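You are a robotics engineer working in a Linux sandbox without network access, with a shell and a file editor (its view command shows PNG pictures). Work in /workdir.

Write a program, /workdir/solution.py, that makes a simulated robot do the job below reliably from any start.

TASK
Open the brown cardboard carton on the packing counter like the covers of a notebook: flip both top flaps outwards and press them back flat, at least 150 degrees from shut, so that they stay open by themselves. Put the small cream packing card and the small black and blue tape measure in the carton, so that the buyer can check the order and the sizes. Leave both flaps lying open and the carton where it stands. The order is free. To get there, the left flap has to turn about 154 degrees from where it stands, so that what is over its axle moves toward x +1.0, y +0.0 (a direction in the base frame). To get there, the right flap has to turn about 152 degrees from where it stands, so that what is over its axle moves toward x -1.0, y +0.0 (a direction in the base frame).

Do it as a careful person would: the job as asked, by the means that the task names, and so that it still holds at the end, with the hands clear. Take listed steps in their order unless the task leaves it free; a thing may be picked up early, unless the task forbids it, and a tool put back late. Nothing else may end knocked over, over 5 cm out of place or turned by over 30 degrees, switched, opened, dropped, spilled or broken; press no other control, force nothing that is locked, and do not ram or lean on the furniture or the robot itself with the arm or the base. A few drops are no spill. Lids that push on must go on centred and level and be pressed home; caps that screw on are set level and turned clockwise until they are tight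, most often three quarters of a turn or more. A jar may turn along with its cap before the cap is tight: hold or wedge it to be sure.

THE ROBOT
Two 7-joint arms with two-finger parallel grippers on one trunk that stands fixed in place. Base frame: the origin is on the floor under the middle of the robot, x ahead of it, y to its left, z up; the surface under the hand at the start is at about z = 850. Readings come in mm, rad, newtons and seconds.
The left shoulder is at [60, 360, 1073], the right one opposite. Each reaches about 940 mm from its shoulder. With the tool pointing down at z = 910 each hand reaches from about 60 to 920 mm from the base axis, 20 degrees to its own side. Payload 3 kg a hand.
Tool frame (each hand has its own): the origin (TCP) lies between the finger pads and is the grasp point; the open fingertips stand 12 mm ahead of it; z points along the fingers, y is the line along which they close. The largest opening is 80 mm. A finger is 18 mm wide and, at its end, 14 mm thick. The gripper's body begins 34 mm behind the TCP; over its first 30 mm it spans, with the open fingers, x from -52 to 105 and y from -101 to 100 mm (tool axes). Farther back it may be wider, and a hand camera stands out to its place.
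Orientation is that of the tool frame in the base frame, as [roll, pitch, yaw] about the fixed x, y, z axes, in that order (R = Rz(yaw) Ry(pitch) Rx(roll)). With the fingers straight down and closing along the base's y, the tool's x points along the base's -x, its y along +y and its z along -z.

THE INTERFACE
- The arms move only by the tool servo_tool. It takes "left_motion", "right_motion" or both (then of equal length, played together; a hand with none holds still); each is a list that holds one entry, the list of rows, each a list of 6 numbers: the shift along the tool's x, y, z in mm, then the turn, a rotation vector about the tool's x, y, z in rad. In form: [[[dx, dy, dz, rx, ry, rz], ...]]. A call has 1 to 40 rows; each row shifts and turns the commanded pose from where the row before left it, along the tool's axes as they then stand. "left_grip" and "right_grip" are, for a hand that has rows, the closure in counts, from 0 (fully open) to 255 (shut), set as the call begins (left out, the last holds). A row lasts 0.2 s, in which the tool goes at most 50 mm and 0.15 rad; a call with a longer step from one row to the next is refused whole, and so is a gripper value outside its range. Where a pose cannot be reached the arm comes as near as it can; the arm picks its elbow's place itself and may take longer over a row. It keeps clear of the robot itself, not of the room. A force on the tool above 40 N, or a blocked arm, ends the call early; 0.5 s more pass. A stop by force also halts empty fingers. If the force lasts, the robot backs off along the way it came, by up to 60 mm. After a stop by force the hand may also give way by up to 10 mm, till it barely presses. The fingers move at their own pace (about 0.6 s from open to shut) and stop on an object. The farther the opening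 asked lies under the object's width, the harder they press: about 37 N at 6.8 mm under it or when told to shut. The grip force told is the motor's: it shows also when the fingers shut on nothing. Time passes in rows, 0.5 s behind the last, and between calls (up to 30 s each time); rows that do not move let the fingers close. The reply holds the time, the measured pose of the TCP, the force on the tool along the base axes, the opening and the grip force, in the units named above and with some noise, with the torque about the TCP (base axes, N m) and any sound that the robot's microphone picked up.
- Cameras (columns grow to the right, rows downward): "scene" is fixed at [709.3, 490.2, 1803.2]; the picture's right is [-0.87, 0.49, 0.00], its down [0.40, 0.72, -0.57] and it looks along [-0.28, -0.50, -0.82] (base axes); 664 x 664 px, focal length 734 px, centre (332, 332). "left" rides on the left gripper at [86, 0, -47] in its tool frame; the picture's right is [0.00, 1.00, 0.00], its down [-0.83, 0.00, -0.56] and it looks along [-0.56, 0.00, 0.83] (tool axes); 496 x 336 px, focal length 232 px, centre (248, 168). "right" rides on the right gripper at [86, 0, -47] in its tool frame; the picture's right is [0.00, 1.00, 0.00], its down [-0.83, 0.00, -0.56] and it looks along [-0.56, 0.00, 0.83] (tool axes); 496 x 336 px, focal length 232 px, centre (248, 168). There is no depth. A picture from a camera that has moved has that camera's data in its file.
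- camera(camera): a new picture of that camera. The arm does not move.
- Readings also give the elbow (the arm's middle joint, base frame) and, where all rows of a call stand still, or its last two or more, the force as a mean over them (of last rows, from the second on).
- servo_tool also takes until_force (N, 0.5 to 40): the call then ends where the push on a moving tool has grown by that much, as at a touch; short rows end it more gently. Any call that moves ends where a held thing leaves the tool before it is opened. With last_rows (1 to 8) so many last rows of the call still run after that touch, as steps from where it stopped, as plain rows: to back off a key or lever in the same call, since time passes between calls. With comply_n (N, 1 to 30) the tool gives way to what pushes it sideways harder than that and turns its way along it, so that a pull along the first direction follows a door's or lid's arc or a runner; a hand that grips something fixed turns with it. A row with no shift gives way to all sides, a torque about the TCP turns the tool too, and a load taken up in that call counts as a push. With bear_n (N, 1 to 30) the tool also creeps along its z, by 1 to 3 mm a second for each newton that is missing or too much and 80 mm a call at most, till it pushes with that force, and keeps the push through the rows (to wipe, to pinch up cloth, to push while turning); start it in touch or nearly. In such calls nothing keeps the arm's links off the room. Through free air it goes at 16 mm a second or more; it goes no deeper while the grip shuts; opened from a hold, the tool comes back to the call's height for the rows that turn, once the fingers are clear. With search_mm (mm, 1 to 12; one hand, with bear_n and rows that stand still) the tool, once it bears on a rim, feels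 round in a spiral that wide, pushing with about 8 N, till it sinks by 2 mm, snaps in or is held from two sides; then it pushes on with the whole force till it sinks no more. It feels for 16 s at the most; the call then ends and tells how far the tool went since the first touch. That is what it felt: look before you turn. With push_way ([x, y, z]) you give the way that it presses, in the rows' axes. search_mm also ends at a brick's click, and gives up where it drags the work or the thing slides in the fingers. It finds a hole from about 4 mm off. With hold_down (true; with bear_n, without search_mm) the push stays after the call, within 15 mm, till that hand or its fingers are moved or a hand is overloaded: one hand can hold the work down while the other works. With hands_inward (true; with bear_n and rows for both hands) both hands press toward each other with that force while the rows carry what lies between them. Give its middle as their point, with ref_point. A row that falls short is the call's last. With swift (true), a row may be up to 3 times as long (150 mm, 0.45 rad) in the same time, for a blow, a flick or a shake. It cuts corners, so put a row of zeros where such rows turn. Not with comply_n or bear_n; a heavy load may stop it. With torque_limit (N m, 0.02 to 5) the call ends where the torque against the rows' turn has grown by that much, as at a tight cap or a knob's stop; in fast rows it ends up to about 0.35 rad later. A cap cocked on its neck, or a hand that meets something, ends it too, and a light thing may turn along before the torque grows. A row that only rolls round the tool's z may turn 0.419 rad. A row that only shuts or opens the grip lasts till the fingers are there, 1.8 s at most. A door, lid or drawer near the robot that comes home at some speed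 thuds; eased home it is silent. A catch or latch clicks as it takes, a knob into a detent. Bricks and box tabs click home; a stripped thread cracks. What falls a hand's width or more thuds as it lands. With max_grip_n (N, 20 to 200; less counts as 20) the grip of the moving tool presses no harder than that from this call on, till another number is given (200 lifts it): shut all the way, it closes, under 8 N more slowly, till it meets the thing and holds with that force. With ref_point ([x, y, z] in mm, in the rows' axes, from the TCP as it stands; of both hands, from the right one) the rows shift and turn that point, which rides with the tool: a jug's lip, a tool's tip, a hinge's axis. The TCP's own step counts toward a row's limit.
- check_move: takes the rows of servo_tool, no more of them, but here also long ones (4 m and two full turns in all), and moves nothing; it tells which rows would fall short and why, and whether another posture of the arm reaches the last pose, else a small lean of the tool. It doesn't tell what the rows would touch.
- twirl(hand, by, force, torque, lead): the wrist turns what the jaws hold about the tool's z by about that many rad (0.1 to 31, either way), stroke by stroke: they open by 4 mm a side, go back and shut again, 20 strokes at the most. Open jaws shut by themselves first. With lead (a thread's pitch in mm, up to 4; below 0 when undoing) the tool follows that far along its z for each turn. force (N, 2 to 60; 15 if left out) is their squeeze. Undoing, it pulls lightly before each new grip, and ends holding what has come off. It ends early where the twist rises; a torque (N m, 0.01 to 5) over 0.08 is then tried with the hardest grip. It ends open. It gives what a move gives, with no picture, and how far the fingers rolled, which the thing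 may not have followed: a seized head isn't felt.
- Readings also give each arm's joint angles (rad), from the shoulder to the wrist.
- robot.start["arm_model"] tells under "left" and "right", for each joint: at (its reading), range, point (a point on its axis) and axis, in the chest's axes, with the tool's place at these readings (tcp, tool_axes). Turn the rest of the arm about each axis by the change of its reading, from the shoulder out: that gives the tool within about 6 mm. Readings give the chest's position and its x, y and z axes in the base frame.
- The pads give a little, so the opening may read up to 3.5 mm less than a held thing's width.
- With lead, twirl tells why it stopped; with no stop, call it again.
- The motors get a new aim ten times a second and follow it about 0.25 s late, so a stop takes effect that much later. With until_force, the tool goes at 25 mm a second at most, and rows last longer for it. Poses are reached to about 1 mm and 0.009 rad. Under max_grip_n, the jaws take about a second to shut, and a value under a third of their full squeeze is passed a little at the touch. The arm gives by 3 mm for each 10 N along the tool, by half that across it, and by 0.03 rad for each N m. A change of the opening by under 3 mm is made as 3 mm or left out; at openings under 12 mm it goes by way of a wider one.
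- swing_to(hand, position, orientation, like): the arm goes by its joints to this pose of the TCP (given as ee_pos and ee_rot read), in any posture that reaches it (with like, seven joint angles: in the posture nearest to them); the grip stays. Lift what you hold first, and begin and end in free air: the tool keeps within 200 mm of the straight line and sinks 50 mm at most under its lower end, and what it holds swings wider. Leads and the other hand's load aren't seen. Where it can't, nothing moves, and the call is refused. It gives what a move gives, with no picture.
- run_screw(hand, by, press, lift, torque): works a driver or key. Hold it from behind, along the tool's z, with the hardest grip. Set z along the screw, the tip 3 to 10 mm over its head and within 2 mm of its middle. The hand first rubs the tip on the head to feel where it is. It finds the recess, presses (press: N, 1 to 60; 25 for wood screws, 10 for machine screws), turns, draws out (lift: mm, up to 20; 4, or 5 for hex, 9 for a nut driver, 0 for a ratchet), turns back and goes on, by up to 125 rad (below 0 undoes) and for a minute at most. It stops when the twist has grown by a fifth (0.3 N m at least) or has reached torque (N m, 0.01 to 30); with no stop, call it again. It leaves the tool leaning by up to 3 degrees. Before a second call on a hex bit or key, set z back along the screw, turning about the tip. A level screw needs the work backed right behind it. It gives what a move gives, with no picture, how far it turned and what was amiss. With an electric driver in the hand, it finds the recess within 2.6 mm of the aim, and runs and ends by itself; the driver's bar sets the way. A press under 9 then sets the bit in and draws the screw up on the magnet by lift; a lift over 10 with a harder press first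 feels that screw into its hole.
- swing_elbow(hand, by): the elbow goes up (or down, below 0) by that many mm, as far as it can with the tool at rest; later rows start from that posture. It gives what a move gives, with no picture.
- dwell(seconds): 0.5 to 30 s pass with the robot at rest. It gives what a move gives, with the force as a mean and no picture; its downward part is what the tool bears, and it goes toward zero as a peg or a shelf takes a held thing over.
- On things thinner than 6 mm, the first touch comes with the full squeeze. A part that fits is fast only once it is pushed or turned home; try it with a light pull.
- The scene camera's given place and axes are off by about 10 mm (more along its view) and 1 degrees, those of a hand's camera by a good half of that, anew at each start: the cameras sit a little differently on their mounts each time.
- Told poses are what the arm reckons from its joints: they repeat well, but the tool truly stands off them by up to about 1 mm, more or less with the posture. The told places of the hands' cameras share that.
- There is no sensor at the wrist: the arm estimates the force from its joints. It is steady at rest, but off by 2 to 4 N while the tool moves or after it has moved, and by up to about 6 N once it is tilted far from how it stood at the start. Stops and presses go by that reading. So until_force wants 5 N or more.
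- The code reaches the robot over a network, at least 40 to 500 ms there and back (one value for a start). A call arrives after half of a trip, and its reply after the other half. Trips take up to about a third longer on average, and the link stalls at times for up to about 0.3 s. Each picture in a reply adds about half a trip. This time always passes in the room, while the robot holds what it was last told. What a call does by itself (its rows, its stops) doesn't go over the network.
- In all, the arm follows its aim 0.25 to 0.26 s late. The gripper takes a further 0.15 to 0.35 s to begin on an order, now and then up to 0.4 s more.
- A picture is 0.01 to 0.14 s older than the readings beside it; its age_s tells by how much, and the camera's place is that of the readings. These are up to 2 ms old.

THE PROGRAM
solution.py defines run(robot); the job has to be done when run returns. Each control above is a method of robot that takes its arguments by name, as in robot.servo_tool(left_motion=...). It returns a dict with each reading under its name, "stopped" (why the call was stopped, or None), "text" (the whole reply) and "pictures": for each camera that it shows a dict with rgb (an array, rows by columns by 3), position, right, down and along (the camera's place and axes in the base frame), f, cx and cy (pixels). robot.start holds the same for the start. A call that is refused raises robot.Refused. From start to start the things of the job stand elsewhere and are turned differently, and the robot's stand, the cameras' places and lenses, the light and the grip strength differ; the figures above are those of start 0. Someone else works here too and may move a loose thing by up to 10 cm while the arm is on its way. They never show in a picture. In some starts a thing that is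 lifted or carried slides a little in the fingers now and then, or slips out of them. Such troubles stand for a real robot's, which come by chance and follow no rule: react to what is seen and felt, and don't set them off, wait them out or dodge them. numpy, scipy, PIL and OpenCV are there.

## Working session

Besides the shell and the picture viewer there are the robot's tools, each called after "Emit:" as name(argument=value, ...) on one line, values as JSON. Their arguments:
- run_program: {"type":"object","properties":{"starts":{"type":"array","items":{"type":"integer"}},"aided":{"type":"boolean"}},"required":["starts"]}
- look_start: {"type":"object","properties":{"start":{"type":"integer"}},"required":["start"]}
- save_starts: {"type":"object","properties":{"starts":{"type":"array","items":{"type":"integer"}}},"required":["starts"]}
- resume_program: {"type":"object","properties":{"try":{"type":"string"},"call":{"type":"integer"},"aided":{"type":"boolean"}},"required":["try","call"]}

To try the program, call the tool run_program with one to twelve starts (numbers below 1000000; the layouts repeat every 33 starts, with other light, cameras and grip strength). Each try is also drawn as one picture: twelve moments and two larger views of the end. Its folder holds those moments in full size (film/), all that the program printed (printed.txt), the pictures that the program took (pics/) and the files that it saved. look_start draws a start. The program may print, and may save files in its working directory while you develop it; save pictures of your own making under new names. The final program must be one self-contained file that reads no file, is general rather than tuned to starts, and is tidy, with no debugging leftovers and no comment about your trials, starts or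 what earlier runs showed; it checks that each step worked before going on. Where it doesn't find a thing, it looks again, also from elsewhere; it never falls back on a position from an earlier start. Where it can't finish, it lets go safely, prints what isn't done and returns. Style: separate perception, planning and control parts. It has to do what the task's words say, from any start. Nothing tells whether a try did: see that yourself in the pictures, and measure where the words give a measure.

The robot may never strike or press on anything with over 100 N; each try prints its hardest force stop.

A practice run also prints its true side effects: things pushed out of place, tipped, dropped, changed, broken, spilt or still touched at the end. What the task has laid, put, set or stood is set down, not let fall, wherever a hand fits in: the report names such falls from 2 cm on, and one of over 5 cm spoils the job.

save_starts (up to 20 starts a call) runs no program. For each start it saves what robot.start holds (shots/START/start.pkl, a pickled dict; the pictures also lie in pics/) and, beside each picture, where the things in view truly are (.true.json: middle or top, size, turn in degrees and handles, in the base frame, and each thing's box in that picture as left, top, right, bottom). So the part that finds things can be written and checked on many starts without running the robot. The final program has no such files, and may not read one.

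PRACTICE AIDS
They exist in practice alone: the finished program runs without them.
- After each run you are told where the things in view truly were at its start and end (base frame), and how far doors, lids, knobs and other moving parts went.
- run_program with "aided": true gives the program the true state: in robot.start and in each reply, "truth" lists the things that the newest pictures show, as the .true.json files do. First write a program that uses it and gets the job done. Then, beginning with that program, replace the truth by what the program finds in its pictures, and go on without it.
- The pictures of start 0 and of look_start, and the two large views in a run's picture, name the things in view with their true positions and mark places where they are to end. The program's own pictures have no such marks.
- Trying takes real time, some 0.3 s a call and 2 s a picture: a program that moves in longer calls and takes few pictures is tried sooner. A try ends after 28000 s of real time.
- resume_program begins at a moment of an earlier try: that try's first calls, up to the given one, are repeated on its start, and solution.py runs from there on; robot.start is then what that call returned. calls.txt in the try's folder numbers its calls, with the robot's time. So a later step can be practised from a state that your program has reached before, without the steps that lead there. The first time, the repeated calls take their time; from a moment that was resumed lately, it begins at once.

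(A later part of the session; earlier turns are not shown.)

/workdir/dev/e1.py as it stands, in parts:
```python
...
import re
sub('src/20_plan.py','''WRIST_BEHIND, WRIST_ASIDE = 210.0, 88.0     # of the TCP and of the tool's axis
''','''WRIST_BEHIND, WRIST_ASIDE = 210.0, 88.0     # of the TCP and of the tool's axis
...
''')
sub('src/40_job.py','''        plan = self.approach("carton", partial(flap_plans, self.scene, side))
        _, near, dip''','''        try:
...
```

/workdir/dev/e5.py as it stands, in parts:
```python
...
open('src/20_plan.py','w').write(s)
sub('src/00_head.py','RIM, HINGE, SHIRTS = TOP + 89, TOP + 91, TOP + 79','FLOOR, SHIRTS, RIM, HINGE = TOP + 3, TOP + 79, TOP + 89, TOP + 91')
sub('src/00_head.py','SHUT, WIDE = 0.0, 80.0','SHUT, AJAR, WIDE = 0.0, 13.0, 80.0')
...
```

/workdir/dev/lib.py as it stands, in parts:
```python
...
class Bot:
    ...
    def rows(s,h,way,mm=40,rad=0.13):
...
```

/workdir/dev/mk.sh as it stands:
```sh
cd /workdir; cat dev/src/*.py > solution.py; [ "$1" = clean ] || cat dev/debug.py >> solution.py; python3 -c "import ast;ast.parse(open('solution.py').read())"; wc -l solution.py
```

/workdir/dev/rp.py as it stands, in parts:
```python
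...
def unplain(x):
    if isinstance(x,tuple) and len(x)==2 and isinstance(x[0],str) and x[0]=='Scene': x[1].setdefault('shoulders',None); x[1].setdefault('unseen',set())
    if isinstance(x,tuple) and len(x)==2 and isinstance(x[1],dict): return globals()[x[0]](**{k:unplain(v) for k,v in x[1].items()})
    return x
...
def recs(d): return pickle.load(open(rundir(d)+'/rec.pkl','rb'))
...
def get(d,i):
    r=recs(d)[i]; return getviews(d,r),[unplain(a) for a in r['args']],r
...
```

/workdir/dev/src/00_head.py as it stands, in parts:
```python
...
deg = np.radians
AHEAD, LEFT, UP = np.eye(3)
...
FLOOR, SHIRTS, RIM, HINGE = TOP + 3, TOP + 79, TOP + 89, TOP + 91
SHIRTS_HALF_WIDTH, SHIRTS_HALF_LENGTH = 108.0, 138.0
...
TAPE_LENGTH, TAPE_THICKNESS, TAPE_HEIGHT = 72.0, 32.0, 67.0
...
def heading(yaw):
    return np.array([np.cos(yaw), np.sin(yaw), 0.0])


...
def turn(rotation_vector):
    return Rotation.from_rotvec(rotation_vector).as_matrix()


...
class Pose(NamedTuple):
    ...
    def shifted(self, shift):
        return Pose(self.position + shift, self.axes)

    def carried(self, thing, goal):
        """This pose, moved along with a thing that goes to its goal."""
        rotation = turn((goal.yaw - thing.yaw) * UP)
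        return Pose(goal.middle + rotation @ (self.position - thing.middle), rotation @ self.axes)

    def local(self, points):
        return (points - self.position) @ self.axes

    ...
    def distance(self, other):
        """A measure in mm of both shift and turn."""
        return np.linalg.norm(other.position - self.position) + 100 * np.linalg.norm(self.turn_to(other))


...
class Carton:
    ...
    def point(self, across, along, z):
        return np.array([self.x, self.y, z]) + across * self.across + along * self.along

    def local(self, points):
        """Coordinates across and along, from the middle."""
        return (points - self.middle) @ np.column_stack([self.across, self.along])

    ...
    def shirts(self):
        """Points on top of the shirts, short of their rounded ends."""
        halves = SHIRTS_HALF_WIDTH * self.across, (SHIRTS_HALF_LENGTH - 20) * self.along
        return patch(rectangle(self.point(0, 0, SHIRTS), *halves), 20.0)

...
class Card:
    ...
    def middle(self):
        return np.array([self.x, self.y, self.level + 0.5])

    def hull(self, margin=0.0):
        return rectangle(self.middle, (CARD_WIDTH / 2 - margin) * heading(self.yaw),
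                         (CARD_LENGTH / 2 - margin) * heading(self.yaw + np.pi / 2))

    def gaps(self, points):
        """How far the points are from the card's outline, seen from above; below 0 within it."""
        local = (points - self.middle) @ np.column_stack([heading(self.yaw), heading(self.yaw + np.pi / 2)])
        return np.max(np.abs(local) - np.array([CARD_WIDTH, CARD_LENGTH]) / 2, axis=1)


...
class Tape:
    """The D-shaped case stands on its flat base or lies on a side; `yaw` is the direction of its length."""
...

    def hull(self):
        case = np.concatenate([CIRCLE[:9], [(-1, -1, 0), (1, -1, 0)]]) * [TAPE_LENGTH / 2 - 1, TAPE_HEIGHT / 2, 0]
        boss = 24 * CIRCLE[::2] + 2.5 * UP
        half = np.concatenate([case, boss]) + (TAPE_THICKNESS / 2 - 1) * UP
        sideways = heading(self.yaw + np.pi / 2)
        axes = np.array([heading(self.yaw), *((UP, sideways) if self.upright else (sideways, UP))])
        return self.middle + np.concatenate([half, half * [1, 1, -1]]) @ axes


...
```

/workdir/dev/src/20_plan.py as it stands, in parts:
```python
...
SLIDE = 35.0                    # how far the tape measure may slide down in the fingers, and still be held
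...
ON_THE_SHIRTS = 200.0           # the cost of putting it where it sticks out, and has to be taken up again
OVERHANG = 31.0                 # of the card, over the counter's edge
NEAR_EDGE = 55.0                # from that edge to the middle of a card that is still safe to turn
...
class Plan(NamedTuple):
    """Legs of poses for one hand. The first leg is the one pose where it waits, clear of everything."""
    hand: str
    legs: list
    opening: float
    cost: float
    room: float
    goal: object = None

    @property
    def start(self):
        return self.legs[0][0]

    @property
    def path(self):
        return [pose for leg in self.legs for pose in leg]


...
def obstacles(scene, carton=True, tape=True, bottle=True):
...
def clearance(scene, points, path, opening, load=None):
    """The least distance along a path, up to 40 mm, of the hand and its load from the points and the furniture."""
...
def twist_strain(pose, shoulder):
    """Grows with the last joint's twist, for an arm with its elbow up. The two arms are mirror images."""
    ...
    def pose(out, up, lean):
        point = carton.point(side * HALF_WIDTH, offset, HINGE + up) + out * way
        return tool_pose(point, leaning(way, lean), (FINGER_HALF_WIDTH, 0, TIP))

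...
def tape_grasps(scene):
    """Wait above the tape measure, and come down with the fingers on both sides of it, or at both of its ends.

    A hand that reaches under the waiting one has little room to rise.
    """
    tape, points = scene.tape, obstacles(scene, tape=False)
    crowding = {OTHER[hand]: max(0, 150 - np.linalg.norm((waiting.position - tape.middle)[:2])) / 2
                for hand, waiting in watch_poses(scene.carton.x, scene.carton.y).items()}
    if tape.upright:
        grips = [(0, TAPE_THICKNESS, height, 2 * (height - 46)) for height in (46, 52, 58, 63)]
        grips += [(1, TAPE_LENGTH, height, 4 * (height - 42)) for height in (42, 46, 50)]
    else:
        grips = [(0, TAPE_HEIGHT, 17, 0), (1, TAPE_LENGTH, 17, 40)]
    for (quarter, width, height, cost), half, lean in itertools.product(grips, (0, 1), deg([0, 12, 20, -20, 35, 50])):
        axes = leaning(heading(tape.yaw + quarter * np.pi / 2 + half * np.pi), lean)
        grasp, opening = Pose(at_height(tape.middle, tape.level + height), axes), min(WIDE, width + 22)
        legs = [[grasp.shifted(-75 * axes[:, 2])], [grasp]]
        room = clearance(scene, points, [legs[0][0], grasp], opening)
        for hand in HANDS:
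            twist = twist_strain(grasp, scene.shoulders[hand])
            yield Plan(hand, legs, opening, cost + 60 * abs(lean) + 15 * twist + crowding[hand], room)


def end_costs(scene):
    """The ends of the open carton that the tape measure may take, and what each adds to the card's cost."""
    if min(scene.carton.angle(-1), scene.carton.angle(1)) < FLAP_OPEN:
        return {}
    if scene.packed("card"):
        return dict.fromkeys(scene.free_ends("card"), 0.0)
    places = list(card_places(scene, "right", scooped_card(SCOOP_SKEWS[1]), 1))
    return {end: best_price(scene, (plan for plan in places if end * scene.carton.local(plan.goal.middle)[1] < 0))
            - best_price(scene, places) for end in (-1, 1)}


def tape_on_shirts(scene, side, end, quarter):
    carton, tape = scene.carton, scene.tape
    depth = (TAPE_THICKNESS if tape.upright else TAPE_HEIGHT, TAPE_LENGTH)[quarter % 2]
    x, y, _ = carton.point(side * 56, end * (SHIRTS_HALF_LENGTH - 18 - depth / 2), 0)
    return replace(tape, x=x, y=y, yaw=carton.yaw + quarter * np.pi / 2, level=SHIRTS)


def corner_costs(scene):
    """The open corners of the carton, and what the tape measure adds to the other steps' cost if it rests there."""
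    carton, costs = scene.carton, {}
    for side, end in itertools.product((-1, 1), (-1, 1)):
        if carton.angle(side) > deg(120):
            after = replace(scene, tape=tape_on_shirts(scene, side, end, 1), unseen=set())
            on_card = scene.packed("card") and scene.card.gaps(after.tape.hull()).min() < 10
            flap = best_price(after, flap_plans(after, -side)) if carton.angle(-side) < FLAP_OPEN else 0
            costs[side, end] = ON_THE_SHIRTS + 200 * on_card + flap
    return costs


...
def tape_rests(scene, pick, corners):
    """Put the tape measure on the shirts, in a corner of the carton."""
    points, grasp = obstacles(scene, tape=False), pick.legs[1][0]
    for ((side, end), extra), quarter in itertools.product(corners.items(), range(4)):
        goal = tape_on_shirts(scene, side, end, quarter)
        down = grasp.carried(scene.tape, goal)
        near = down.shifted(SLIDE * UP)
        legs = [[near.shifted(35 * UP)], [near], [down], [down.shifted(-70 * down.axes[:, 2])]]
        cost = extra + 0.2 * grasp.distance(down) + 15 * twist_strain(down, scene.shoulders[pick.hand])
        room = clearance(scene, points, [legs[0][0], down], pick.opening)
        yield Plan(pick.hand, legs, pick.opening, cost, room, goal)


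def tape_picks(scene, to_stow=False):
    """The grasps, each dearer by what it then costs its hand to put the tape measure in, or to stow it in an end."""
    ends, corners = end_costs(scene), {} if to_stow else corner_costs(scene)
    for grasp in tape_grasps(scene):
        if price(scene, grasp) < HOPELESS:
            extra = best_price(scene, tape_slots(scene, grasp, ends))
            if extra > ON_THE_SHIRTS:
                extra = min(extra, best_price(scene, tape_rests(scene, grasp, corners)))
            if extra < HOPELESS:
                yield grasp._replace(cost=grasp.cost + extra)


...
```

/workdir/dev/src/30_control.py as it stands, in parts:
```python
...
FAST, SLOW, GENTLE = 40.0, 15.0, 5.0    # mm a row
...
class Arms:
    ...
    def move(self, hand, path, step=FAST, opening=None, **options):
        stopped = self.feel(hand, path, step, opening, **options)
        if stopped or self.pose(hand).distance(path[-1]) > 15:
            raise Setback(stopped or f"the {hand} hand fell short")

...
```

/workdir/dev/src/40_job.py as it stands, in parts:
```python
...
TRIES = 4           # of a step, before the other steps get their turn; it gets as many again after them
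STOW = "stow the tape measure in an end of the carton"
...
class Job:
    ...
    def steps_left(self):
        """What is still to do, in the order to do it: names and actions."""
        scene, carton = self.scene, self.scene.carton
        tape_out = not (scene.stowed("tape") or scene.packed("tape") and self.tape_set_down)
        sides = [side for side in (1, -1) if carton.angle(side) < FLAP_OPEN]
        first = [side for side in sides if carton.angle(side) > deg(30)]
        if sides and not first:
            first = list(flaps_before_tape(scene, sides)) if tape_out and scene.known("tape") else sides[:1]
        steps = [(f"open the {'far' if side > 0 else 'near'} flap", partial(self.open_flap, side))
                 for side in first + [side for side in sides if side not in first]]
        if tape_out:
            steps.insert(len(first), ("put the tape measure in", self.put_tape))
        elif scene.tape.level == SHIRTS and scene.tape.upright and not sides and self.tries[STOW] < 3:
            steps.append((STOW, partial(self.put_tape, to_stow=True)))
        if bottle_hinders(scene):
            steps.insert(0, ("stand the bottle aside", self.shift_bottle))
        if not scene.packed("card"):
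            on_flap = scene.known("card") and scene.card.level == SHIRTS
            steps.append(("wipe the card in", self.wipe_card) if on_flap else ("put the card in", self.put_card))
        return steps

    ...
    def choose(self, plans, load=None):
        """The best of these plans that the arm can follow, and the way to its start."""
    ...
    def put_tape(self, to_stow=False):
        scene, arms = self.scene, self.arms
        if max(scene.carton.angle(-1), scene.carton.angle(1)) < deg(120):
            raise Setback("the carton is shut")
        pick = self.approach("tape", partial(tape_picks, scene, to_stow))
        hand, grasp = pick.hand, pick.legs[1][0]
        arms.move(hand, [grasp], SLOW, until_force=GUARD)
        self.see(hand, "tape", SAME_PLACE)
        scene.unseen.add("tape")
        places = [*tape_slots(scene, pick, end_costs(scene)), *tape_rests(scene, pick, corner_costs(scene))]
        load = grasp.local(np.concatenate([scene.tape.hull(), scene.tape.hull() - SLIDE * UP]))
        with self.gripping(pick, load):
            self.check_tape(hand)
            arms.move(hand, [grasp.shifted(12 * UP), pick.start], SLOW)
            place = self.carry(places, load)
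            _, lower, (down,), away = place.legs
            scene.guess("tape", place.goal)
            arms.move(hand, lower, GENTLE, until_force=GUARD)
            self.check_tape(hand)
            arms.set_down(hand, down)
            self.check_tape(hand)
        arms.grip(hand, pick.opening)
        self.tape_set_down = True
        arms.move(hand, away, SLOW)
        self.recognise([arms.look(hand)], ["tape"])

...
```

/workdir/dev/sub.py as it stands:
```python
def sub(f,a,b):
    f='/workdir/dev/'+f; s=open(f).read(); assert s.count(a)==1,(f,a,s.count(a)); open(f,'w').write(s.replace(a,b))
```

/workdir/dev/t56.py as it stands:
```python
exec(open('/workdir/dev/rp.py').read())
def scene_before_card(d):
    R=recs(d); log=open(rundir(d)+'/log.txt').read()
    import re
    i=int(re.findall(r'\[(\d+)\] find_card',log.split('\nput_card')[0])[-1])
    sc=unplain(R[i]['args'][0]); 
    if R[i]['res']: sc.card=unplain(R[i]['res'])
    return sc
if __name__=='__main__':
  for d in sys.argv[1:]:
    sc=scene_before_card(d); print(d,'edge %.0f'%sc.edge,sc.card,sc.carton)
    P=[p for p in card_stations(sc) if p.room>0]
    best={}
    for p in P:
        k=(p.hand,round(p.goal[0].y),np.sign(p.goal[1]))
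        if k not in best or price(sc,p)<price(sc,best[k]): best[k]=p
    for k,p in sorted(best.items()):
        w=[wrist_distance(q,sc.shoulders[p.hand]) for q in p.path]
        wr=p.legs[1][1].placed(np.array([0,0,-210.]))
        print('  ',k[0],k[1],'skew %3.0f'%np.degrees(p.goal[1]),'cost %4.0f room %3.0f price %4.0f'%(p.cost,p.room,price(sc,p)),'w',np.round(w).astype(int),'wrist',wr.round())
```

View /workdir/runs/084_start298/film.png

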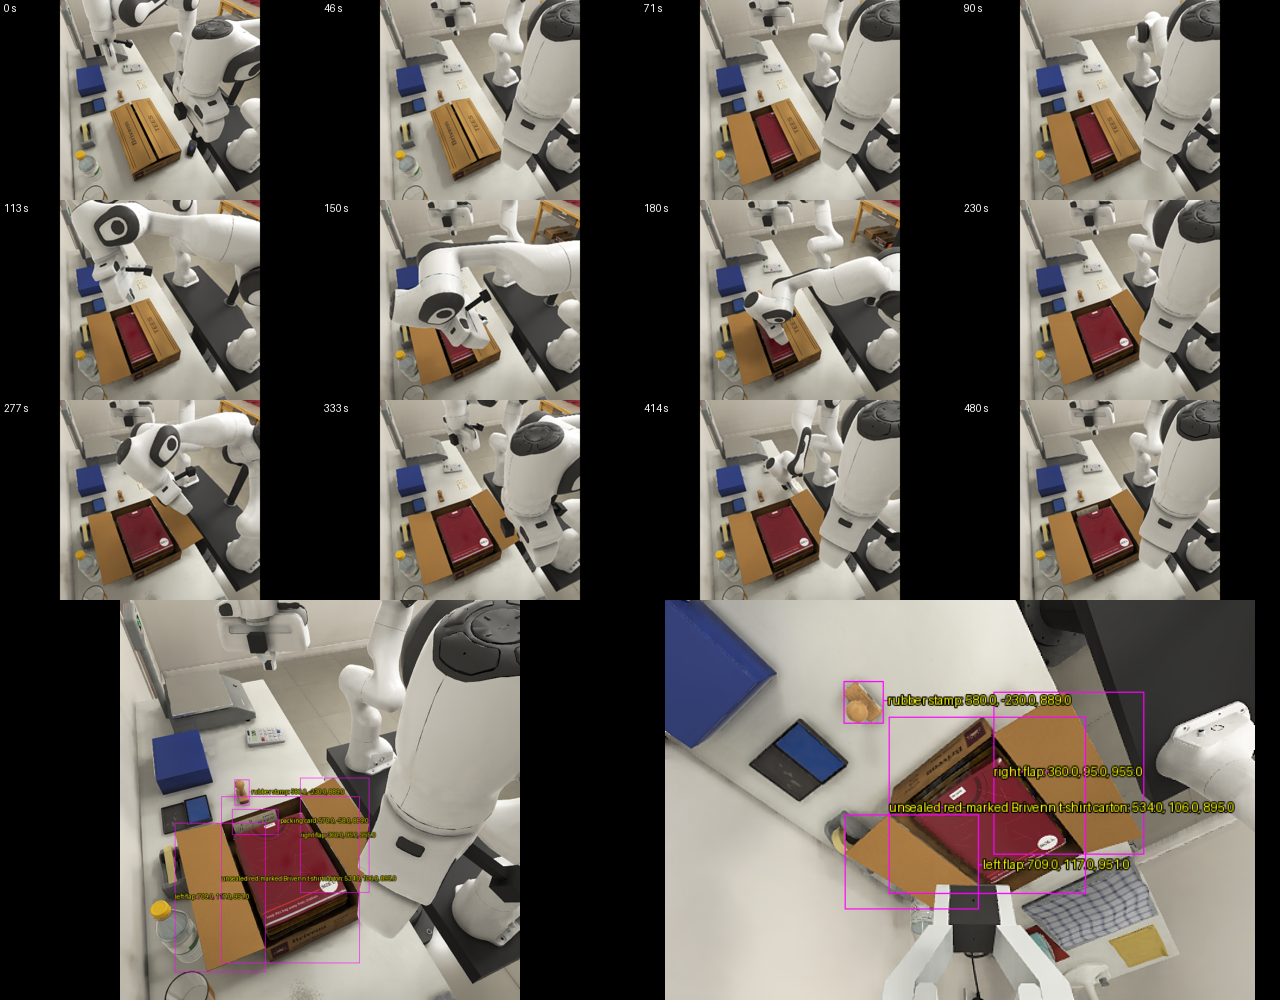

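```bash
cd /workdir; cat > dev/t60.py <<'E'
import re,glob,numpy as np,collections
S=collections.defaultdict(lambda:[0,0,0]); rows=[]
for d in sorted(glob.glob('/workdir/runs/0[4-9]*')):
    try: L=open(d+'/log.txt').read().split('\n')
    except OSError: continue
    step=None; cur=None; lastplan=None
    for l in L:
        if l and not l.startswith(' '): step=l.split()[0]; cur=None
        if step!='put_tape': continue
        m=re.match(r'\s+plan (\w+) .* z \[(.*?)\]',l)
        if m and cur is None: lastplan=np.array(m[2].split(','),float)
        m=re.match(r'\s+#(\d+)\s+([\d.]+) ([lr]) (\d+) \[(.*?)\] F \[.*?\] w ([\d.]+) q .* ez [\d.]+ ?(.*)',l)
        if not m: continue
        t=float(m[2]); p=np.array(m[5].split(),float); w=float(m[6]); n=int(m[4])
        if cur is None and n==3 and (28<w<36 or 60<w<75) and 'grip' not in l and p[2]<1000 and abs(w-54)>1:
            cur=dict(d=d.split('/')[-1],t=t,p=p,w=w,ws=[],slip=None,lean=np.degrees(np.arccos(-lastplan[2])) if lastplan is not None else -1,done=False); rows.append(cur)
        elif cur is not None and not cur['done']:
            if 'left the tool' in m[7]: cur['slip']=(round(t-cur['t'],1),np.round(p-cur['p']),w); cur['done']=True
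            elif w>cur['w']+5: cur['done']=True
            else: cur['ws'].append(w)
for r in rows:
    lv=929 if r['p'][2]>940 else 850; h=r['p'][2]-lv
    kind=('lying' if h<25 else 'faces' if r['w']<40 else 'ends')+('S' if lv==929 else '')
    S[kind][0]+=1; S[kind][1]+=r['slip'] is not None
    slid=r['ws'] and min(r['ws'])<r['w']-1
    S[kind][2]+=bool(slid)
    if r['slip'] or slid: print(r['d'],kind,'h %.0f lean %.0f w %.1f'%(h,r['lean'],r['w']),r['ws'],r['slip'])
print(dict(S))
E
python3 dev/t60.py
```

```text
042_start24 faces h 46 lean 0 w 31.9 [31.9] (4.8, array([  65., -113.,  164.]), 13.6)
043_start12 faces h 46 lean 0 w 32.0 [] (1.7, array([-1., -0., 65.]), 0.0)
047_start10 faces h 47 lean 0 w 31.9 [] (2.0, array([-0.,  1., 74.]), 0.0)
048_start12 ends h 42 lean 11 w 71.0 [71.0, 67.7, 66.0, 66.0, 66.0, 66.0] None
049_start12 ends h 42 lean 0 w 71.6 [] (1.5, array([ 0.,  0., 45.]), 53.5)
049_start12 ends h 42 lean 11 w 70.6 [70.6, 70.6, 70.6, 70.6, 69.0] None
049_start30 ends h 43 lean 11 w 70.5 [70.5, 69.3, 69.3, 69.3] None
049_start31 faces h 46 lean 0 w 32.0 [31.6, 31.6, 31.6] (10.4, array([ 26., -66., 104.]), 0.0)
055_start125 ends h 42 lean 11 w 70.9 [] (1.4, array([ 4., 11., 56.]), 29.2)
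055_start125 ends h 42 lean 11 w 70.9 [70.9, 70.9, 70.9, 68.0, 68.0] None
058_start154 endsS h 42 lean 11 w 70.4 [70.4, 67.2, 67.2, 67.1, 67.1] None
058_start166 ends h 43 lean 11 w 70.7 [70.7, 68.8, 68.8, 68.8, 68.8] None
058_start166 endsS h 42 lean 11 w 69.9 [69.9, 69.9, 66.6, 66.6, 66.6] None
074_start287 endsS h 46 lean 20 w 69.1 [66.0, 66.0, 66.0, 66.0, 66.0] None
075_start270 faces h 46 lean 0 w 31.9 [] (1.7, array([ 1., -0., 74.]), 0.0)
075_start270 lying h 17 lean 0 w 67.0 [66.6] (4.5, array([  8., -98., 166.]), 16.9)
075_start273 ends h 42 lean 11 w 71.1 [71.1] (3.8, array([ -5., -28., 224.]), 50.7)
075_start281 endsS h 42 lean 11 w 70.3 [70.3, 68.9, 67.9, 67.9, 67.9] None
076_start312 faces h 46 lean 20 w 31.9 [] (1.7, array([10., 18., 59.]), 0.0)
077_start265 ends h 42 lean 11 w 71.2 [71.2, 70.2, 68.8, 68.8, 68.8] None
077_start269 ends h 46 lean 20 w 69.5 [67.2, 67.2, 67.2, 67.2, 67.2] None
077_start271 ends h 46 lean 20 w 69.6 [] (1.7, array([-8., 14., 48.]), 1.1)
077_start271 ends h 46 lean 20 w 69.4 [69.4, 67.4, 67.4, 67.4, 67.4] None
077_start276 endsS h 46 lean 20 w 69.2 [69.2, 69.2, 68.0, 68.0] None
078_start280 ends h 42 lean 11 w 71.0 [71.0, 68.3, 65.1, 65.1, 65.1] None
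078_start294 ends h 42 lean 11 w 70.8 [70.8] (5.4, array([ 14., -53., 163.]), 0.0)
078_start294 ends h 47 lean 20 w 68.9 [66.6, 66.6, 66.6, 66.6, 66.6] None
078_start294 ends h 46 lean 20 w 69.3 [] (2.6, array([-22.,  10.,  70.]), 44.5)
078_start296 ends h 45 lean 20 w 69.4 [69.4, 68.1, 68.1, 68.1] None
082_start323 ends h 43 lean 11 w 70.4 [] (1.8, array([ -5., -16.,  72.]), 60.4)
082_start329 ends h 46 lean 20 w 69.8 [] (1.5, array([ 3., 16., 49.]), 60.0)
082_start329 ends h 42 lean 11 w 71.2 [] (1.7, array([ -2., -10.,  53.]), 19.4)
082_start329 ends h 42 lean 11 w 71.6 [64.2] (3.1, array([ 3., 16., 77.]), 0.0)
084_start297 ends h 42 lean 11 w 70.7 [70.7, 68.8, 68.8, 68.8, 68.8] None
084_start298 ends h 42 lean 20 w 71.2 [] (2.0, array([-18.,  18.,  70.]), 21.3)
{'faces': [54, 6, 0], 'ends': [101, 11, 13], 'lying': [5, 1, 0], 'endsS': [35, 0, 5]}
```

```bash
cd /workdir; cat dev/t58.py; cat dev/rp.py; cat dev/lib.py | head -60; ls shots | wc -l
```

```text
exec(open('/workdir/dev/t56.py').read().split("if __name__")[0])
from multiprocessing import Pool
def one(d):
    sc=scene_before_card(d); s=int(d.split('start')[1]); out='L%-2d %d e%.0f cy%.0f '%(s%33,s,sc.edge,sc.card.y)
    P=[p for p in card_stations(sc) if p.room>0]
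    for sg in (1,-1):
        h='right'; p=min((p for p in P if p.hand==h and p.goal[1]*sg>0),key=lambda p:price(sc,p)); sk=p.goal[1]
        w=[wrist_distance(q,sc.shoulders[h]) for q in p.path]
        pl=min((q for q in card_places(sc,h,scooped_card(sk),np.sign(sk))),key=lambda q:price(sc,q))
        out+=' | %s y%.0f sk%3.0f pr%4.0f rm%2.0f w%3.0f trk%3.0f place %3.0f'%(h[0],p.goal[0].y,np.degrees(sk),price(sc,p),p.room,min(w),card_track(sc,p.goal[0])[1],price(sc,pl))
    return s%33,out
if __name__=='__main__':
    ds={}
    for d in sorted(glob.glob('../runs/07[4-8]_*')): ds[int(d.split('start')[1])%33]=d
    with Pool(os.cpu_count()) as p:
        for _,o in sorted(p.map(one,list(ds.values()))): print(o)
import glob,time,sys,pickle,os
os.chdir('/workdir/dev')
exec(''.join(open(f).read() for f in sorted(glob.glob('src/[012]*.py'))))
import vis
np.set_printoptions(precision=1,suppress=True,linewidth=200)
def T(tr,k):
    r=[t for n,t in tr.items() if k in n]; return r[0] if r else None
def unplain(x):
    if isinstance(x,tuple) and len(x)==2 and isinstance(x[0],str) and x[0]=='Scene': x[1].setdefault('shoulders',None); x[1].setdefault('unseen',set())
    if isinstance(x,tuple) and len(x)==2 and isinstance(x[1],dict): return globals()[x[0]](**{k:unplain(v) for k,v in x[1].items()})
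    return x
def rundir(n): return n if os.path.isdir(n) else '../runs/'+n
def recs(d): return pickle.load(open(rundir(d)+'/rec.pkl','rb'))
def picfile(d,n,h):
    fs=sorted(glob.glob(rundir(d)+'/pics/*.png')); return f'{rundir(d)}/pics/000_{h}.png' if n==0 else [f for f in fs if '/000_' not in f][n-1]
def getviews(d,r): return [View(vis.load(picfile(d,f,h)),h,o,Lens(m,t)) for f,h,o,m,t in r['views']]
def get(d,i):
    r=recs(d)[i]; return getviews(d,r),[unplain(a) for a in r['args']],r
def draw(v,hulls,col=(0,255,0),im=None,s=2):
    if im is None: im=cv2.resize(np.clip(v.rgb,0,255).astype(np.uint8),None,fx=s,fy=s)
    for h in hulls:
        p=((v.project(h)+.5)*s-.5); cv2.polylines(im,[cv2.convexHull(np.clip(p,-1e4,1e4).astype(np.int32))],True,col,1)
    return im
import numpy as np, pickle
from scipy.spatial.transform import Rotation as Rot
np.set_printoptions(precision=1, suppress=True, linewidth=200)
UP=np.array([0,0,1.])
def unit(v): v=np.asarray(v,float); return v/np.linalg.norm(v)
def frame(z,x):
    z=unit(z); x=np.asarray(x,float); x=unit(x-z*(x@z)); return np.column_stack([x,np.cross(z,x),z])
def rz(a): return Rot.from_rotvec([0,0,a]).as_matrix()
def hd(a): return np.array([np.cos(a),np.sin(a),0.])
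class Bot:
    def __init__(s,robot):
        s.r=robot; s.last=robot.start; s.truth={}; s.note(robot.start); s.shots=[]
    def note(s,rep):
        if 'left_ee_pos' in rep: s.last=rep
        t=rep.get('truth')
        if t:
            if isinstance(t,dict): t=t.get('things',t)
            for x in t: s.truth[x['name']]=x
        return rep
    def T(s,k):
        return [t for n,t in s.truth.items() if k in n][0]
    def pose(s,h): return np.array(s.last[h+'_ee_pos'],float),Rot.from_euler('xyz',s.last[h+'_ee_rot']).as_matrix()
    def rows(s,h,way,mm=40,rad=0.13):
        p,R=s.pose(h); rows=[]
        for q,Q in way:
            q=np.asarray(q,float); Q=R if Q is None else Q
            w=Rot.from_matrix(R.T@Q).as_rotvec()
            n=max(1,int(np.ceil(max(np.linalg.norm(q-p)/mm,np.linalg.norm(w)/rad))))
            d=(q-p)/n; S=Rot.from_rotvec(w/n).as_matrix()
            for i in range(n):
                rows.append([float(v) for v in np.r_[R.T@d,w/n]]); R=R@S
            p=q
        return rows
    def move(s,h,way,mm=40,rad=0.13,grip=None,tag='',**kw):
        rows=s.rows(h,way,mm,rad)
        for i in range(0,len(rows),40):
            a={h+'_motion':[rows[i:i+40]]}
            if grip is not None: a[h+'_grip']=int(grip)
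            rep=s.note(s.r.servo_tool(**a,**kw))
            if rep['stopped']: break
        p,R=s.pose(h)
        print(tag,h,'t',rep['time'],'p',p,'err',p-way[-1][0],'F',rep[h+'_ft_force'],'w',rep[h+'_gripper_width'],(rep['stopped'] or '')[:90])
        return rep
    def grip(s,h,g,n=4,**kw):
        rep=s.note(s.r.servo_tool(**{h+'_motion':[[[0.]*6]*n],h+'_grip':int(g)},**kw))
        print('grip',h,g,rep[h+'_gripper_width'],rep[h+'_grasp_force'],rep[h+'_ft_force'],rep['stopped'])
        return rep
    def look(s,c):
        rep=s.note(s.r.camera(camera=c)); return rep['pictures'][c]
    def flaps(s):
        s.look('scene'); print('   flaps',s.T('left flap')['now'],s.T('right flap')['now'],s.T('carton')['centre'],s.T('carton')['yaw'])
40
```

```bash
cd /workdir/dev; sed -n 1,22p t56.py; cat > t61.py <<'E'
exec(open('/workdir/dev/rp.py').read())
def first_scene(d):
    R=recs(d); 
    for r in R:
        if r['fn']=='find_tape' and r['res'] and r['args'][0][1].get('clutter') is not None:
            sc=unplain(r['args'][0]); return sc
def runs():
    ds={}
    for d in sorted(glob.glob('../runs/07[4-8]_*')): ds[int(d.split('start')[1])%33]=d
    return dict(sorted(ds.items()))
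if __name__=='__main__':
  for L,d in runs().items():
    sc=first_scene(d); t=sc.tape
    lg=open(d+'/log.txt').read().split('put_tape')
    pl=[[l for l in x.split('\n') if 'plan' in l][0].strip() for x in lg[1:] if 'plan' in x]
    print(L,'edge %.0f tape %.0f %.0f from edge %.0f yaw %.0f'%(sc.edge,t.x,t.y,t.x-sc.edge,np.degrees(t.yaw)),'loc',sc.carton.local(t.middle),len(pl),pl[0][5:75])
E
python3 t61.py
```

```text
exec(open('/workdir/dev/rp.py').read())
def scene_before_card(d):
    R=recs(d); log=open(rundir(d)+'/log.txt').read()
    import re
    i=int(re.findall(r'\[(\d+)\] find_card',log.split('\nput_card')[0])[-1])
    sc=unplain(R[i]['args'][0]); 
    if R[i]['res']: sc.card=unplain(R[i]['res'])
    return sc
if __name__=='__main__':
  for d in sys.argv[1:]:
    sc=scene_before_card(d); print(d,'edge %.0f'%sc.edge,sc.card,sc.carton)
    P=[p for p in card_stations(sc) if p.room>0]
    best={}
    for p in P:
        k=(p.hand,round(p.goal[0].y),np.sign(p.goal[1]))
        if k not in best or price(sc,p)<price(sc,best[k]): best[k]=p
    for k,p in sorted(best.items()):
        w=[wrist_distance(q,sc.shoulders[p.hand]) for q in p.path]
        wr=p.legs[1][1].placed(np.array([0,0,-210.]))
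        print('  ',k[0],k[1],'skew %3.0f'%np.degrees(p.goal[1]),'cost %4.0f room %3.0f price %4.0f'%(p.cost,p.room,price(sc,p)),'w',np.round(w).astype(int),'wrist',wr.round())
0 edge 296 tape 413 385 from edge 117 yaw 164 loc [-103.6  283.9] 1 left [408.7 369.7 965.4] z [0.06, 0.2, -0.98] cost 111 room 31 open 80
1 edge 296 tape 333 261 from edge 37 yaw 48 loc [-199.1  167.3] 3 right [313.7 278.2 962.5] z [0.26, -0.23, -0.94] cost 377 room 30 open
2 edge 296 tape 470 273 from edge 173 yaw 169 loc [-46.6 222.3] 2 left [472.6 288.2 965.4] z [-0.04, -0.2, -0.98] cost 116 room 7 open 8
3 edge 346 tape 424 364 from edge 78 yaw 119 loc [-170.  312.] 1 left [436.9 371.2 965.4] z [-0.18, -0.1, -0.98] cost 107 room 33 open 
4 edge 295 tape 344 211 from edge 49 yaw 16 loc [-202.6  143.2] 2 right [343.8 211.  971. ] z [-0.0, -0.0, -1.0] cost 365 room 28 open 5
5 edge 346 tape 638 383 from edge 292 yaw 115 loc [258.9 251.1] 1 left [660.8 394.4 966.5] z [-0.31, -0.15, -0.94] cost 175 room 8 open 
6 edge 395 tape 634 373 from edge 238 yaw 66 loc [287.8  68.5] 3 left [632.8 373.1 971. ] z [0.0, 0.0, -1.0] cost 335 room 40 open 54 4
7 edge 346 tape 541 390 from edge 195 yaw 29 loc [-147.5  269.3] 2 left [528.8 412.1 966.5] z [0.16, -0.3, -0.94] cost 156 room 13 open 8
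8 edge 246 tape 640 384 from edge 395 yaw 64 loc [-87.5 354. ] 2 left [621.3 345.1 974.4] z [0.22, 0.53, -0.82] cost 348 room 10 open 5
9 edge 296 tape 523 477 from edge 227 yaw -1 loc [123.6 314.8] 2 left [522.9 462.  965.4] z [0.01, 0.21, -0.98] cost 78 room 26 open 80
10 edge 394 tape 469 299 from edge 75 yaw 171 loc [-212.3  327.6] 1 left [466.6 283.  965.4] z [0.03, 0.21, -0.98] cost 82 room 40 open 80
11 edge 345 tape 558 361 from edge 213 yaw 105 loc [-296.6  168.5] 2 left [558. 361. 971.] z [-0.0, 0.0, -1.0] cost 327 room 40 open 54 12.
12 edge 445 tape 707 213 from edge 262 yaw 3 loc [-228.3  125.6] 2 left [707.4 213.3 967. ] z [-0.0, 0.0, -1.0] cost 388 room 40 open 80 
13 edge 296 tape 410 377 from edge 113 yaw 46 loc [-81.7 388.6] 1 left [421.3 365.4 965.4] z [-0.14, 0.15, -0.98] cost 76 room 40 open 8
14 edge 395 tape 501 349 from edge 106 yaw 22 loc [-73.6 334.1] 1 left [508.2 335.5 965.4] z [-0.08, 0.19, -0.98] cost 98 room 40 open 8
15 edge 246 tape 402 194 from edge 156 yaw 61 loc [-71.7 245.5] 3 left [413.7 217.5 966.5] z [-0.15, -0.31, -0.94] cost 359 room 10 open
16 edge 346 tape 406 470 from edge 60 yaw 3 loc [-166.   411.3] 1 left [405.9 454.7 965.4] z [-0.01, 0.21, -0.98] cost 88 room 40 open 8
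17 edge 394 tape 603 288 from edge 209 yaw 91 loc [230.8  91.6] 2 left [602.6 288.5 971. ] z [-0.0, 0.0, -1.0] cost 316 room 40 open 54 
18 edge 346 tape 704 320 from edge 357 yaw 120 loc [ 76.9 317.9] 1 left [717.1 328.  965.4] z [-0.18, -0.11, -0.98] cost 106 room 22 open
19 edge 443 tape 517 443 from edge 73 yaw 164 loc [-100.1  366.2] 1 left [513.1 427.6 965.4] z [0.06, 0.2, -0.98] cost 122 room 40 open 80
20 edge 295 tape 530 385 from edge 234 yaw 164 loc [102.  264.6] 1 left [536.5 399.1 965.4] z [-0.06, -0.2, -0.98] cost 109 room 17 open 
21 edge 296 tape 440 402 from edge 144 yaw 63 loc [-17.3 345.4] 1 left [455.  395.2 965.4] z [-0.19, 0.09, -0.98] cost 76 room 40 open 8
22 edge 348 tape 386 333 from edge 38 yaw 131 loc [-281.9  100.5] 2 left [385.4 334.6 971. ] z [-0.0, 0.0, -1.0] cost 351 room 40 open 54 
23 edge 495 tape 806 304 from edge 312 yaw 123 loc [-185.  220.] 2 left [790.9 325.5 966.5] z [0.19, -0.28, -0.94] cost 408 room 34 open 
24 edge 345 tape 428 394 from edge 83 yaw 22 loc [-249.3  318. ] 1 left [434.4 376.2 965.4] z [-0.06, 0.2, -0.98] cost 87 room 40 open 80
25 edge 495 tape 812 323 from edge 317 yaw 137 loc [379.9  -6.3] 1 left [800.8 311.5 965.4] z [0.14, 0.15, -0.98] cost 211 room 15 open 8
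26 edge 245 tape 424 371 from edge 178 yaw 163 loc [-40.5 270.1] 1 left [419.  356.2 965.4] z [0.06, 0.2, -0.98] cost 77 room 18 open 80 
27 edge 346 tape 563 258 from edge 218 yaw 112 loc [-134.8  281.6] 1 left [578.5 264.3 965.4] z [-0.19, -0.08, -0.98] cost 108 room 7 open 
28 edge 346 tape 453 482 from edge 107 yaw 17 loc [ 83.1 303.5] 1 left [458.4 466.8 965.4] z [-0.06, 0.2, -0.98] cost 130 room 32 open 8
29 edge 247 tape 652 269 from edge 405 yaw 30 loc [174.8 277.4] 2 left [628.5 258.2 966.5] z [0.31, 0.15, -0.94] cost 398 room 18 open 5
30 edge 395 tape 636 200 from edge 241 yaw 79 loc [-39.  321.3] 4 left [651.  199.1 965.4] z [-0.21, 0.03, -0.98] cost 93 room 37 open 8
31 edge 296 tape 475 489 from edge 179 yaw 24 loc [-272.2  202.5] 2 left [476.1 488.1 967. ] z [-0.0, 0.0, -1.0] cost 332 room 14 open 80 
32 edge 246 tape 456 297 from edge 210 yaw 167 loc [-12.3 246.6] 2 left [459.6 312.6 965.4] z [-0.05, -0.2, -0.98] cost 116 room 13 open 
```

```bash
cd /workdir; grep -h "slipped" runs/0[4-8]*/printed.txt | sort | uniq -c; for d in runs/0[4-8]*; do [ -f $d/log.txt ] || continue; if grep -q "slipped" $d/log.txt; then echo "$d: $(grep -A12 'slipped' $d/log.txt | grep find_tape | cut -c5-70 | tr '\n' '|')"; fi; done; grep -h -i -o "the held thing left the tool" runs/0[4-8]*/log.txt | wc -l
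```

```text
      1 Stopped: it has slipped out of the fingers
     29 put the tape measure in: it has slipped out of the fingers
runs/042_start24: [14] find_tape 2 [437.9 295.  883.5] 10 True err [-0.1 -1.   0.5  |[16] find_tape 1 [437.5 295.8 883.5] 8 True err [-0.5 -0.2  0.5  0|
runs/043_start12: [10] find_tape 2 [705.6 213.  883.5] 3 True err [-0.4  2.   0.5 -0|[12] find_tape 1 [706.4 212.8 883.5] 4 True err [0.4 1.8 0.5 0.7] |
runs/047_start10: [26] find_tape 2 [477.3 337.8 866. ] 283 False err [ 6.3  3.8  0. |
runs/049_start12: [12] find_tape 2 [707.1 212.  883.5] -5 True err [ 1.1 -0.   0.5 -|[15] find_tape 1 [705.4 212.5 883.5] -2 True err [-0.6  0.5  0.5 -|
runs/049_start17: 
runs/049_start31: [12] find_tape 2 [508.1 365.7 866. ] 209 False err [ 1.1 -0.3  0. |[15] find_tape 1 [567.1 368.8 866. ] 207 False err [0.1 0.8 0.  0.|
runs/055_start125: [17] find_tape 2 [427.7 374.2 883.5] 162 True err [ 1.7 -1.8  0.5 |[20] find_tape 1 [426.5 375.4 883.5] 165 True err [ 0.5 -0.6  0.5 |
runs/075_start270: [12] find_tape 2 [666.3 359.5 866. ] 260 False 1.7s|[15] find_tape 1 [667.7 361.2 866. ] 261 False 0.1s|[18] find_tape 2 [674.6 291.2 866. ] 261 False 0.7s|[21] find_tape 1 [675.3 292.4 866. ] 260 False 0.1s|
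runs/075_start273: [17] find_tape 2 [524.6 462.5 883.5] -2 True 0.2s|[20] find_tape 1 [524.2 462.1 883.5] 1 True 0.0s|
runs/076_start312: [12] find_tape 2 [406.6 201.1 883.5] 64 True 0.2s|[15] find_tape 1 [407.3 203.1 883.5] 61 True 0.1s|
runs/077_start271: [24] find_tape 2 [537.9 396.7 883.5] 37 True 0.1s|[27] find_tape 1 [538.3 399.  883.5] 39 True 0.4s|
runs/078_start294: [24] find_tape 2 [650.  163.5 883.5] 65 True 0.5s|[27] find_tape 1 [650.8 163.5 883.5] 64 True 0.0s|[36] find_tape 2 [611.6 196.6 866. ] 108 False 0.6s|[39] find_tape 1 [548.8 221.3 866. ] 106 False 0.3s|
runs/082_start323: [17] find_tape 2 [417.6 356.6 883.5] 141 True 0.4s|[20] find_tape 1 [418.6 356.5 883.5] 144 True 0.3s|
runs/082_start329: [24] find_tape 2 [455.6 304.8 883.5] 161 True 1.0s|[27] find_tape 1 [453.1 308.6 883.5] 163 True 0.3s|[30] find_tape 2 [455.8 302.7 883.5] 160 True 1.2s|[33] find_tape 1 [452.8 305.9 883.5] 167 True 0.3s|[36] find_tape 2 [482.2 330.9 883.5] 156 True 1.2s|
runs/084_start298: [12] find_tape 2 None 0.5s|[15] find_tape 9 None 8.3s|[16] find_tape 9 None 5.0s|
18
```

```bash
cd /workdir/dev; cp -r src old/src_084; cat sub.py; cat > e12.py <<'E'
from sub import sub
# geometry
sub('src/00_head.py','''        rotation = turn((goal.yaw - thing.yaw) * UP)
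''','''        rotation = goal.axes @ thing.axes.T
''')
sub('src/00_head.py','''        return np.array([self.x, self.y, self.level + 0.5])

''','''        return np.array([self.x, self.y, self.level + 0.5])

    @property
    def axes(self):
        return turn(self.yaw * UP)

''')
sub('src/00_head.py','''        local = (points - self.middle) @ np.column_stack([heading(self.yaw), heading(self.yaw + np.pi / 2)])
''','''        local = (points - self.middle) @ self.axes[:, :2]
''')
sub('src/00_head.py','''    def hull(self):
        case =''','''    @property
    def axes(self):
        """Along its length, toward its round top, and along its axle."""
        return turn(self.yaw * UP) @ turn(self.upright * np.pi / 2 * AHEAD)

    def hull(self):
        case =''')
sub('src/00_head.py','''        sideways = heading(self.yaw + np.pi / 2)
        axes = np.array([heading(self.yaw), *((UP, sideways) if self.upright else (sideways, UP))])
        return self.middle + np.concatenate([half, half * [1, 1, -1]]) @ axes
''','''        return self.middle + np.concatenate([half, half * [1, 1, -1]]) @ self.axes.T
''')
# planning
sub('src/20_plan.py','''OVERHANG = 31.0 ''','''ON_ITS_SIDE = 400.0             # the further cost of leaving it lying, as it fits in an end only upright
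EDGE_MARGIN = 120.0             # how far from the counter's edge it stays on the counter, should it slip out
OVERHANG = 31.0 ''')
sub('src/20_plan.py','''    A hand that reaches under the waiting one has little room to rise.
''','''    A lying one can be stood up only by fingers that lean far. A hand under the waiting one has little room to rise.
''')
sub('src/20_plan.py','''        grips += [(1, TAPE_LENGTH, height, 4 * (height - 42)) for height in (42, 46, 50)]
    else:
        grips = [(0, TAPE_HEIGHT, 17, 0), (1, TAPE_LENGTH, 17, 40)]
    for (quarter, width, height, cost), half, lean in itertools.product(grips, (0, 1), deg([0, 12, 20, -20, 35, 50])):
''','''        grips += [(1, TAPE_LENGTH, height, 4 * (height - 42)) for height in (42, 46, 50)]
        leans = deg([0, 12, 20, -20, 35, 50])
    else:
        grips, leans = [(0, TAPE_HEIGHT, 17, 0), (1, TAPE_LENGTH, 19, 40)], deg([0, 20, -25, 35, 55])
    for (quarter, width, height, cost), half, lean in itertools.product(grips, (0, 1), leans):
''')
sub('src/20_plan.py','''def end_costs(scene):''','''def tape_lifts(scene, pick, load):
    """Raise the held tape measure: the way the hand came, or inward from the counter's edge while it is still low."""
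    def risk(pose):
        return 4 * max(0, scene.edge + EDGE_MARGIN - pose.position[0])

    points, grasp = obstacles(scene, tape=False), pick.legs[1][0]
    lifted = grasp.shifted(12 * UP)
    yield Plan(pick.hand, [[lifted], [pick.start]], pick.opening, risk(pick.start), pick.room)
    for shift, rise in itertools.product(range(0, 91, 15), (12, 25, 40)) if risk(pick.start) else ():
        way = [grasp.shifted(shift * AHEAD + z * UP) for z in (rise, 75)]
        room = clearance(scene, points, [lifted] + way, pick.opening, load)
        yield Plan(pick.hand, [[lifted], way], pick.opening, risk(way[0]) + 0.3 * shift + rise, room)


def end_costs(scene):''')
sub('src/20_plan.py','''def tape_on_shirts(scene, side, end, quarter):
    carton, tape = scene.carton, scene.tape
    depth = (TAPE_THICKNESS if tape.upright else TAPE_HEIGHT, TAPE_LENGTH)[quarter % 2]
    x, y, _ = carton.point(side * 56, end * (SHIRTS_HALF_LENGTH - 18 - depth / 2), 0)
    return replace(tape, x=x, y=y, yaw=carton.yaw + quarter * np.pi / 2, level=SHIRTS)
''','''def tape_on_shirts(carton, side, end, quarter, upright):
    depth = (TAPE_THICKNESS if upright else TAPE_HEIGHT, TAPE_LENGTH)[quarter % 2]
    x, y, _ = carton.point(side * 56, end * (SHIRTS_HALF_LENGTH - 18 - depth / 2), 0)
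    return Tape(x, y, carton.yaw + quarter * np.pi / 2, SHIRTS, upright)
''')
sub('src/20_plan.py','tape=tape_on_shirts(scene, side, end, 1), unseen','tape=tape_on_shirts(carton, side, end, 1, True), unseen')
sub('src/20_plan.py','''    """Put the tape measure on the shirts, in a corner of the carton."""
    points, grasp = obstacles(scene, tape=False), pick.legs[1][0]
    for ((side, end), extra), quarter in itertools.product(corners.items(), range(4)):
        goal = tape_on_shirts(scene, side, end, quarter)
        down = grasp.carried(scene.tape, goal)
        near = down.shifted(SLIDE * UP)
        legs = [[near.shifted(35 * UP)], [near], [down], [down.shifted(-70 * down.axes[:, 2])]]
        cost = extra + 0.2 * grasp.distance(down) + 15 * twist_strain(down, scene.shoulders[pick.hand])
        room = clearance(scene, points, [legs[0][0], down], pick.opening)
        yield Plan(pick.hand, legs, pick.opening, cost, room, goal)
''','''    """Put the tape measure on the shirts, in a corner of the carton; upright, if the way it is held allows it."""
    points, grasp = np.concatenate([obstacles(scene, tape=False), scene.carton.shirts()]), pick.legs[1][0]
    for (corner, extra), quarter, upright in itertools.product(corners.items(), range(4), {True, scene.tape.upright}):
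        goal = tape_on_shirts(scene.carton, *corner, quarter, upright)
        down = grasp.carried(scene.tape, goal)
        if down.axes[:, 2] @ UP < -np.cos(deg(70)):
            near = down.shifted(SLIDE * UP)
            legs = [[near.shifted(35 * UP)], [near], [down], [down.shifted(-70 * down.axes[:, 2])]]
            cost = extra + ON_ITS_SIDE * (not upright) + 0.2 * grasp.distance(down)
            cost += 15 * twist_strain(down, scene.shoulders[pick.hand])
            yield Plan(pick.hand, legs, pick.opening, cost, clearance(scene, points, [legs[0][0], down], pick.opening), goal)
''')
sub('src/20_plan.py','''{} if to_stow else corner_costs(scene)''','''{} if to_stow and scene.tape.upright else corner_costs(scene)''')
# job
sub('src/40_job.py','''scene.tape.level == SHIRTS and scene.tape.upright and not sides and self.tries[STOW] < 3:''','''scene.tape.level == SHIRTS and not sides and self.tries[STOW] < TRIES:''')
sub('src/40_job.py','''            arms.move(hand, [grasp.shifted(12 * UP), pick.start], SLOW)
''','''            lift, _ = self.choose(tape_lifts(scene, pick, load), load)
            arms.move(hand, lift.path, SLOW)
''')
E
python3 e12.py; sh mk.sh; sed -n 60,100p debug.py
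```

```text
def sub(f,a,b):
    f='/workdir/dev/'+f; s=open(f).read(); assert s.count(a)==1,(f,a,s.count(a)); open(f,'w').write(s.replace(a,b))
2145 solution.py
_choose=Job.choose
def _c(self,plans,load=None):
    t0=_time.time(); p,r=_choose(self,plans,load); _log('    plan',p.hand,p.start.position,'z',np.round(p.start.axes[:,2],2).tolist(),'cost %.0f room %.0f open %.0f'%(p.cost,p.room,p.opening),'%.1fs'%(_time.time()-t0)); return p,r
Job.choose=_c
for _n in ('open_flap','put_tape','put_card','wipe_card','take_stock','shift_bottle'):
    def _mk(n,f):
        def g(self,*a,**k):
            _log(n,*a)
            try: return f(self,*a,**k)
            except Setback as e: _log('  SETBACK',e); raise
        return g
    setattr(Job,_n,_mk(_n,getattr(Job,_n)))
_grip=Arms.grip
def _g(self,hand,opening):
    def show(tag):
        rep=self.robot.r.camera(camera='scene'); self.robot.note(rep); _N['camera']+=1; k=_T('packing card'); _log('    card',tag,k['centre'],k['tilt'],k['foot_top_z'])
    card=opening==AJAR and _TR and self.opening(hand)<5
    if card: show('before')
    _grip(self,hand,opening)
    if card: show('after')
Arms.grip=_g
_mv=Arms.move
def _m(self,hand,path,step=FAST,*a,**k):
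    if _TR and len(path)==1 and step==SLOW and 8<self.opening(hand)<16:
        for p in path:
            _mv(self,hand,[p],step,*a,**k); rep=self.robot.r.camera(camera='scene'); self.robot.note(rep); _N['camera']+=1; c=_T('packing card'); _log('    card out',c['centre'],c['tilt'],c['foot_top_z'])
    else: _mv(self,hand,path,step,*a,**k)
Arms.move=_m
_run=run
def run(robot):
    t0=_time.time()
    try: _run(_Robot(robot))
    finally: _pk.dump(_REC,open('rec.pkl','wb'))
    _log('END',dict(_N),'%.0fs'%(_time.time()-t0))
```

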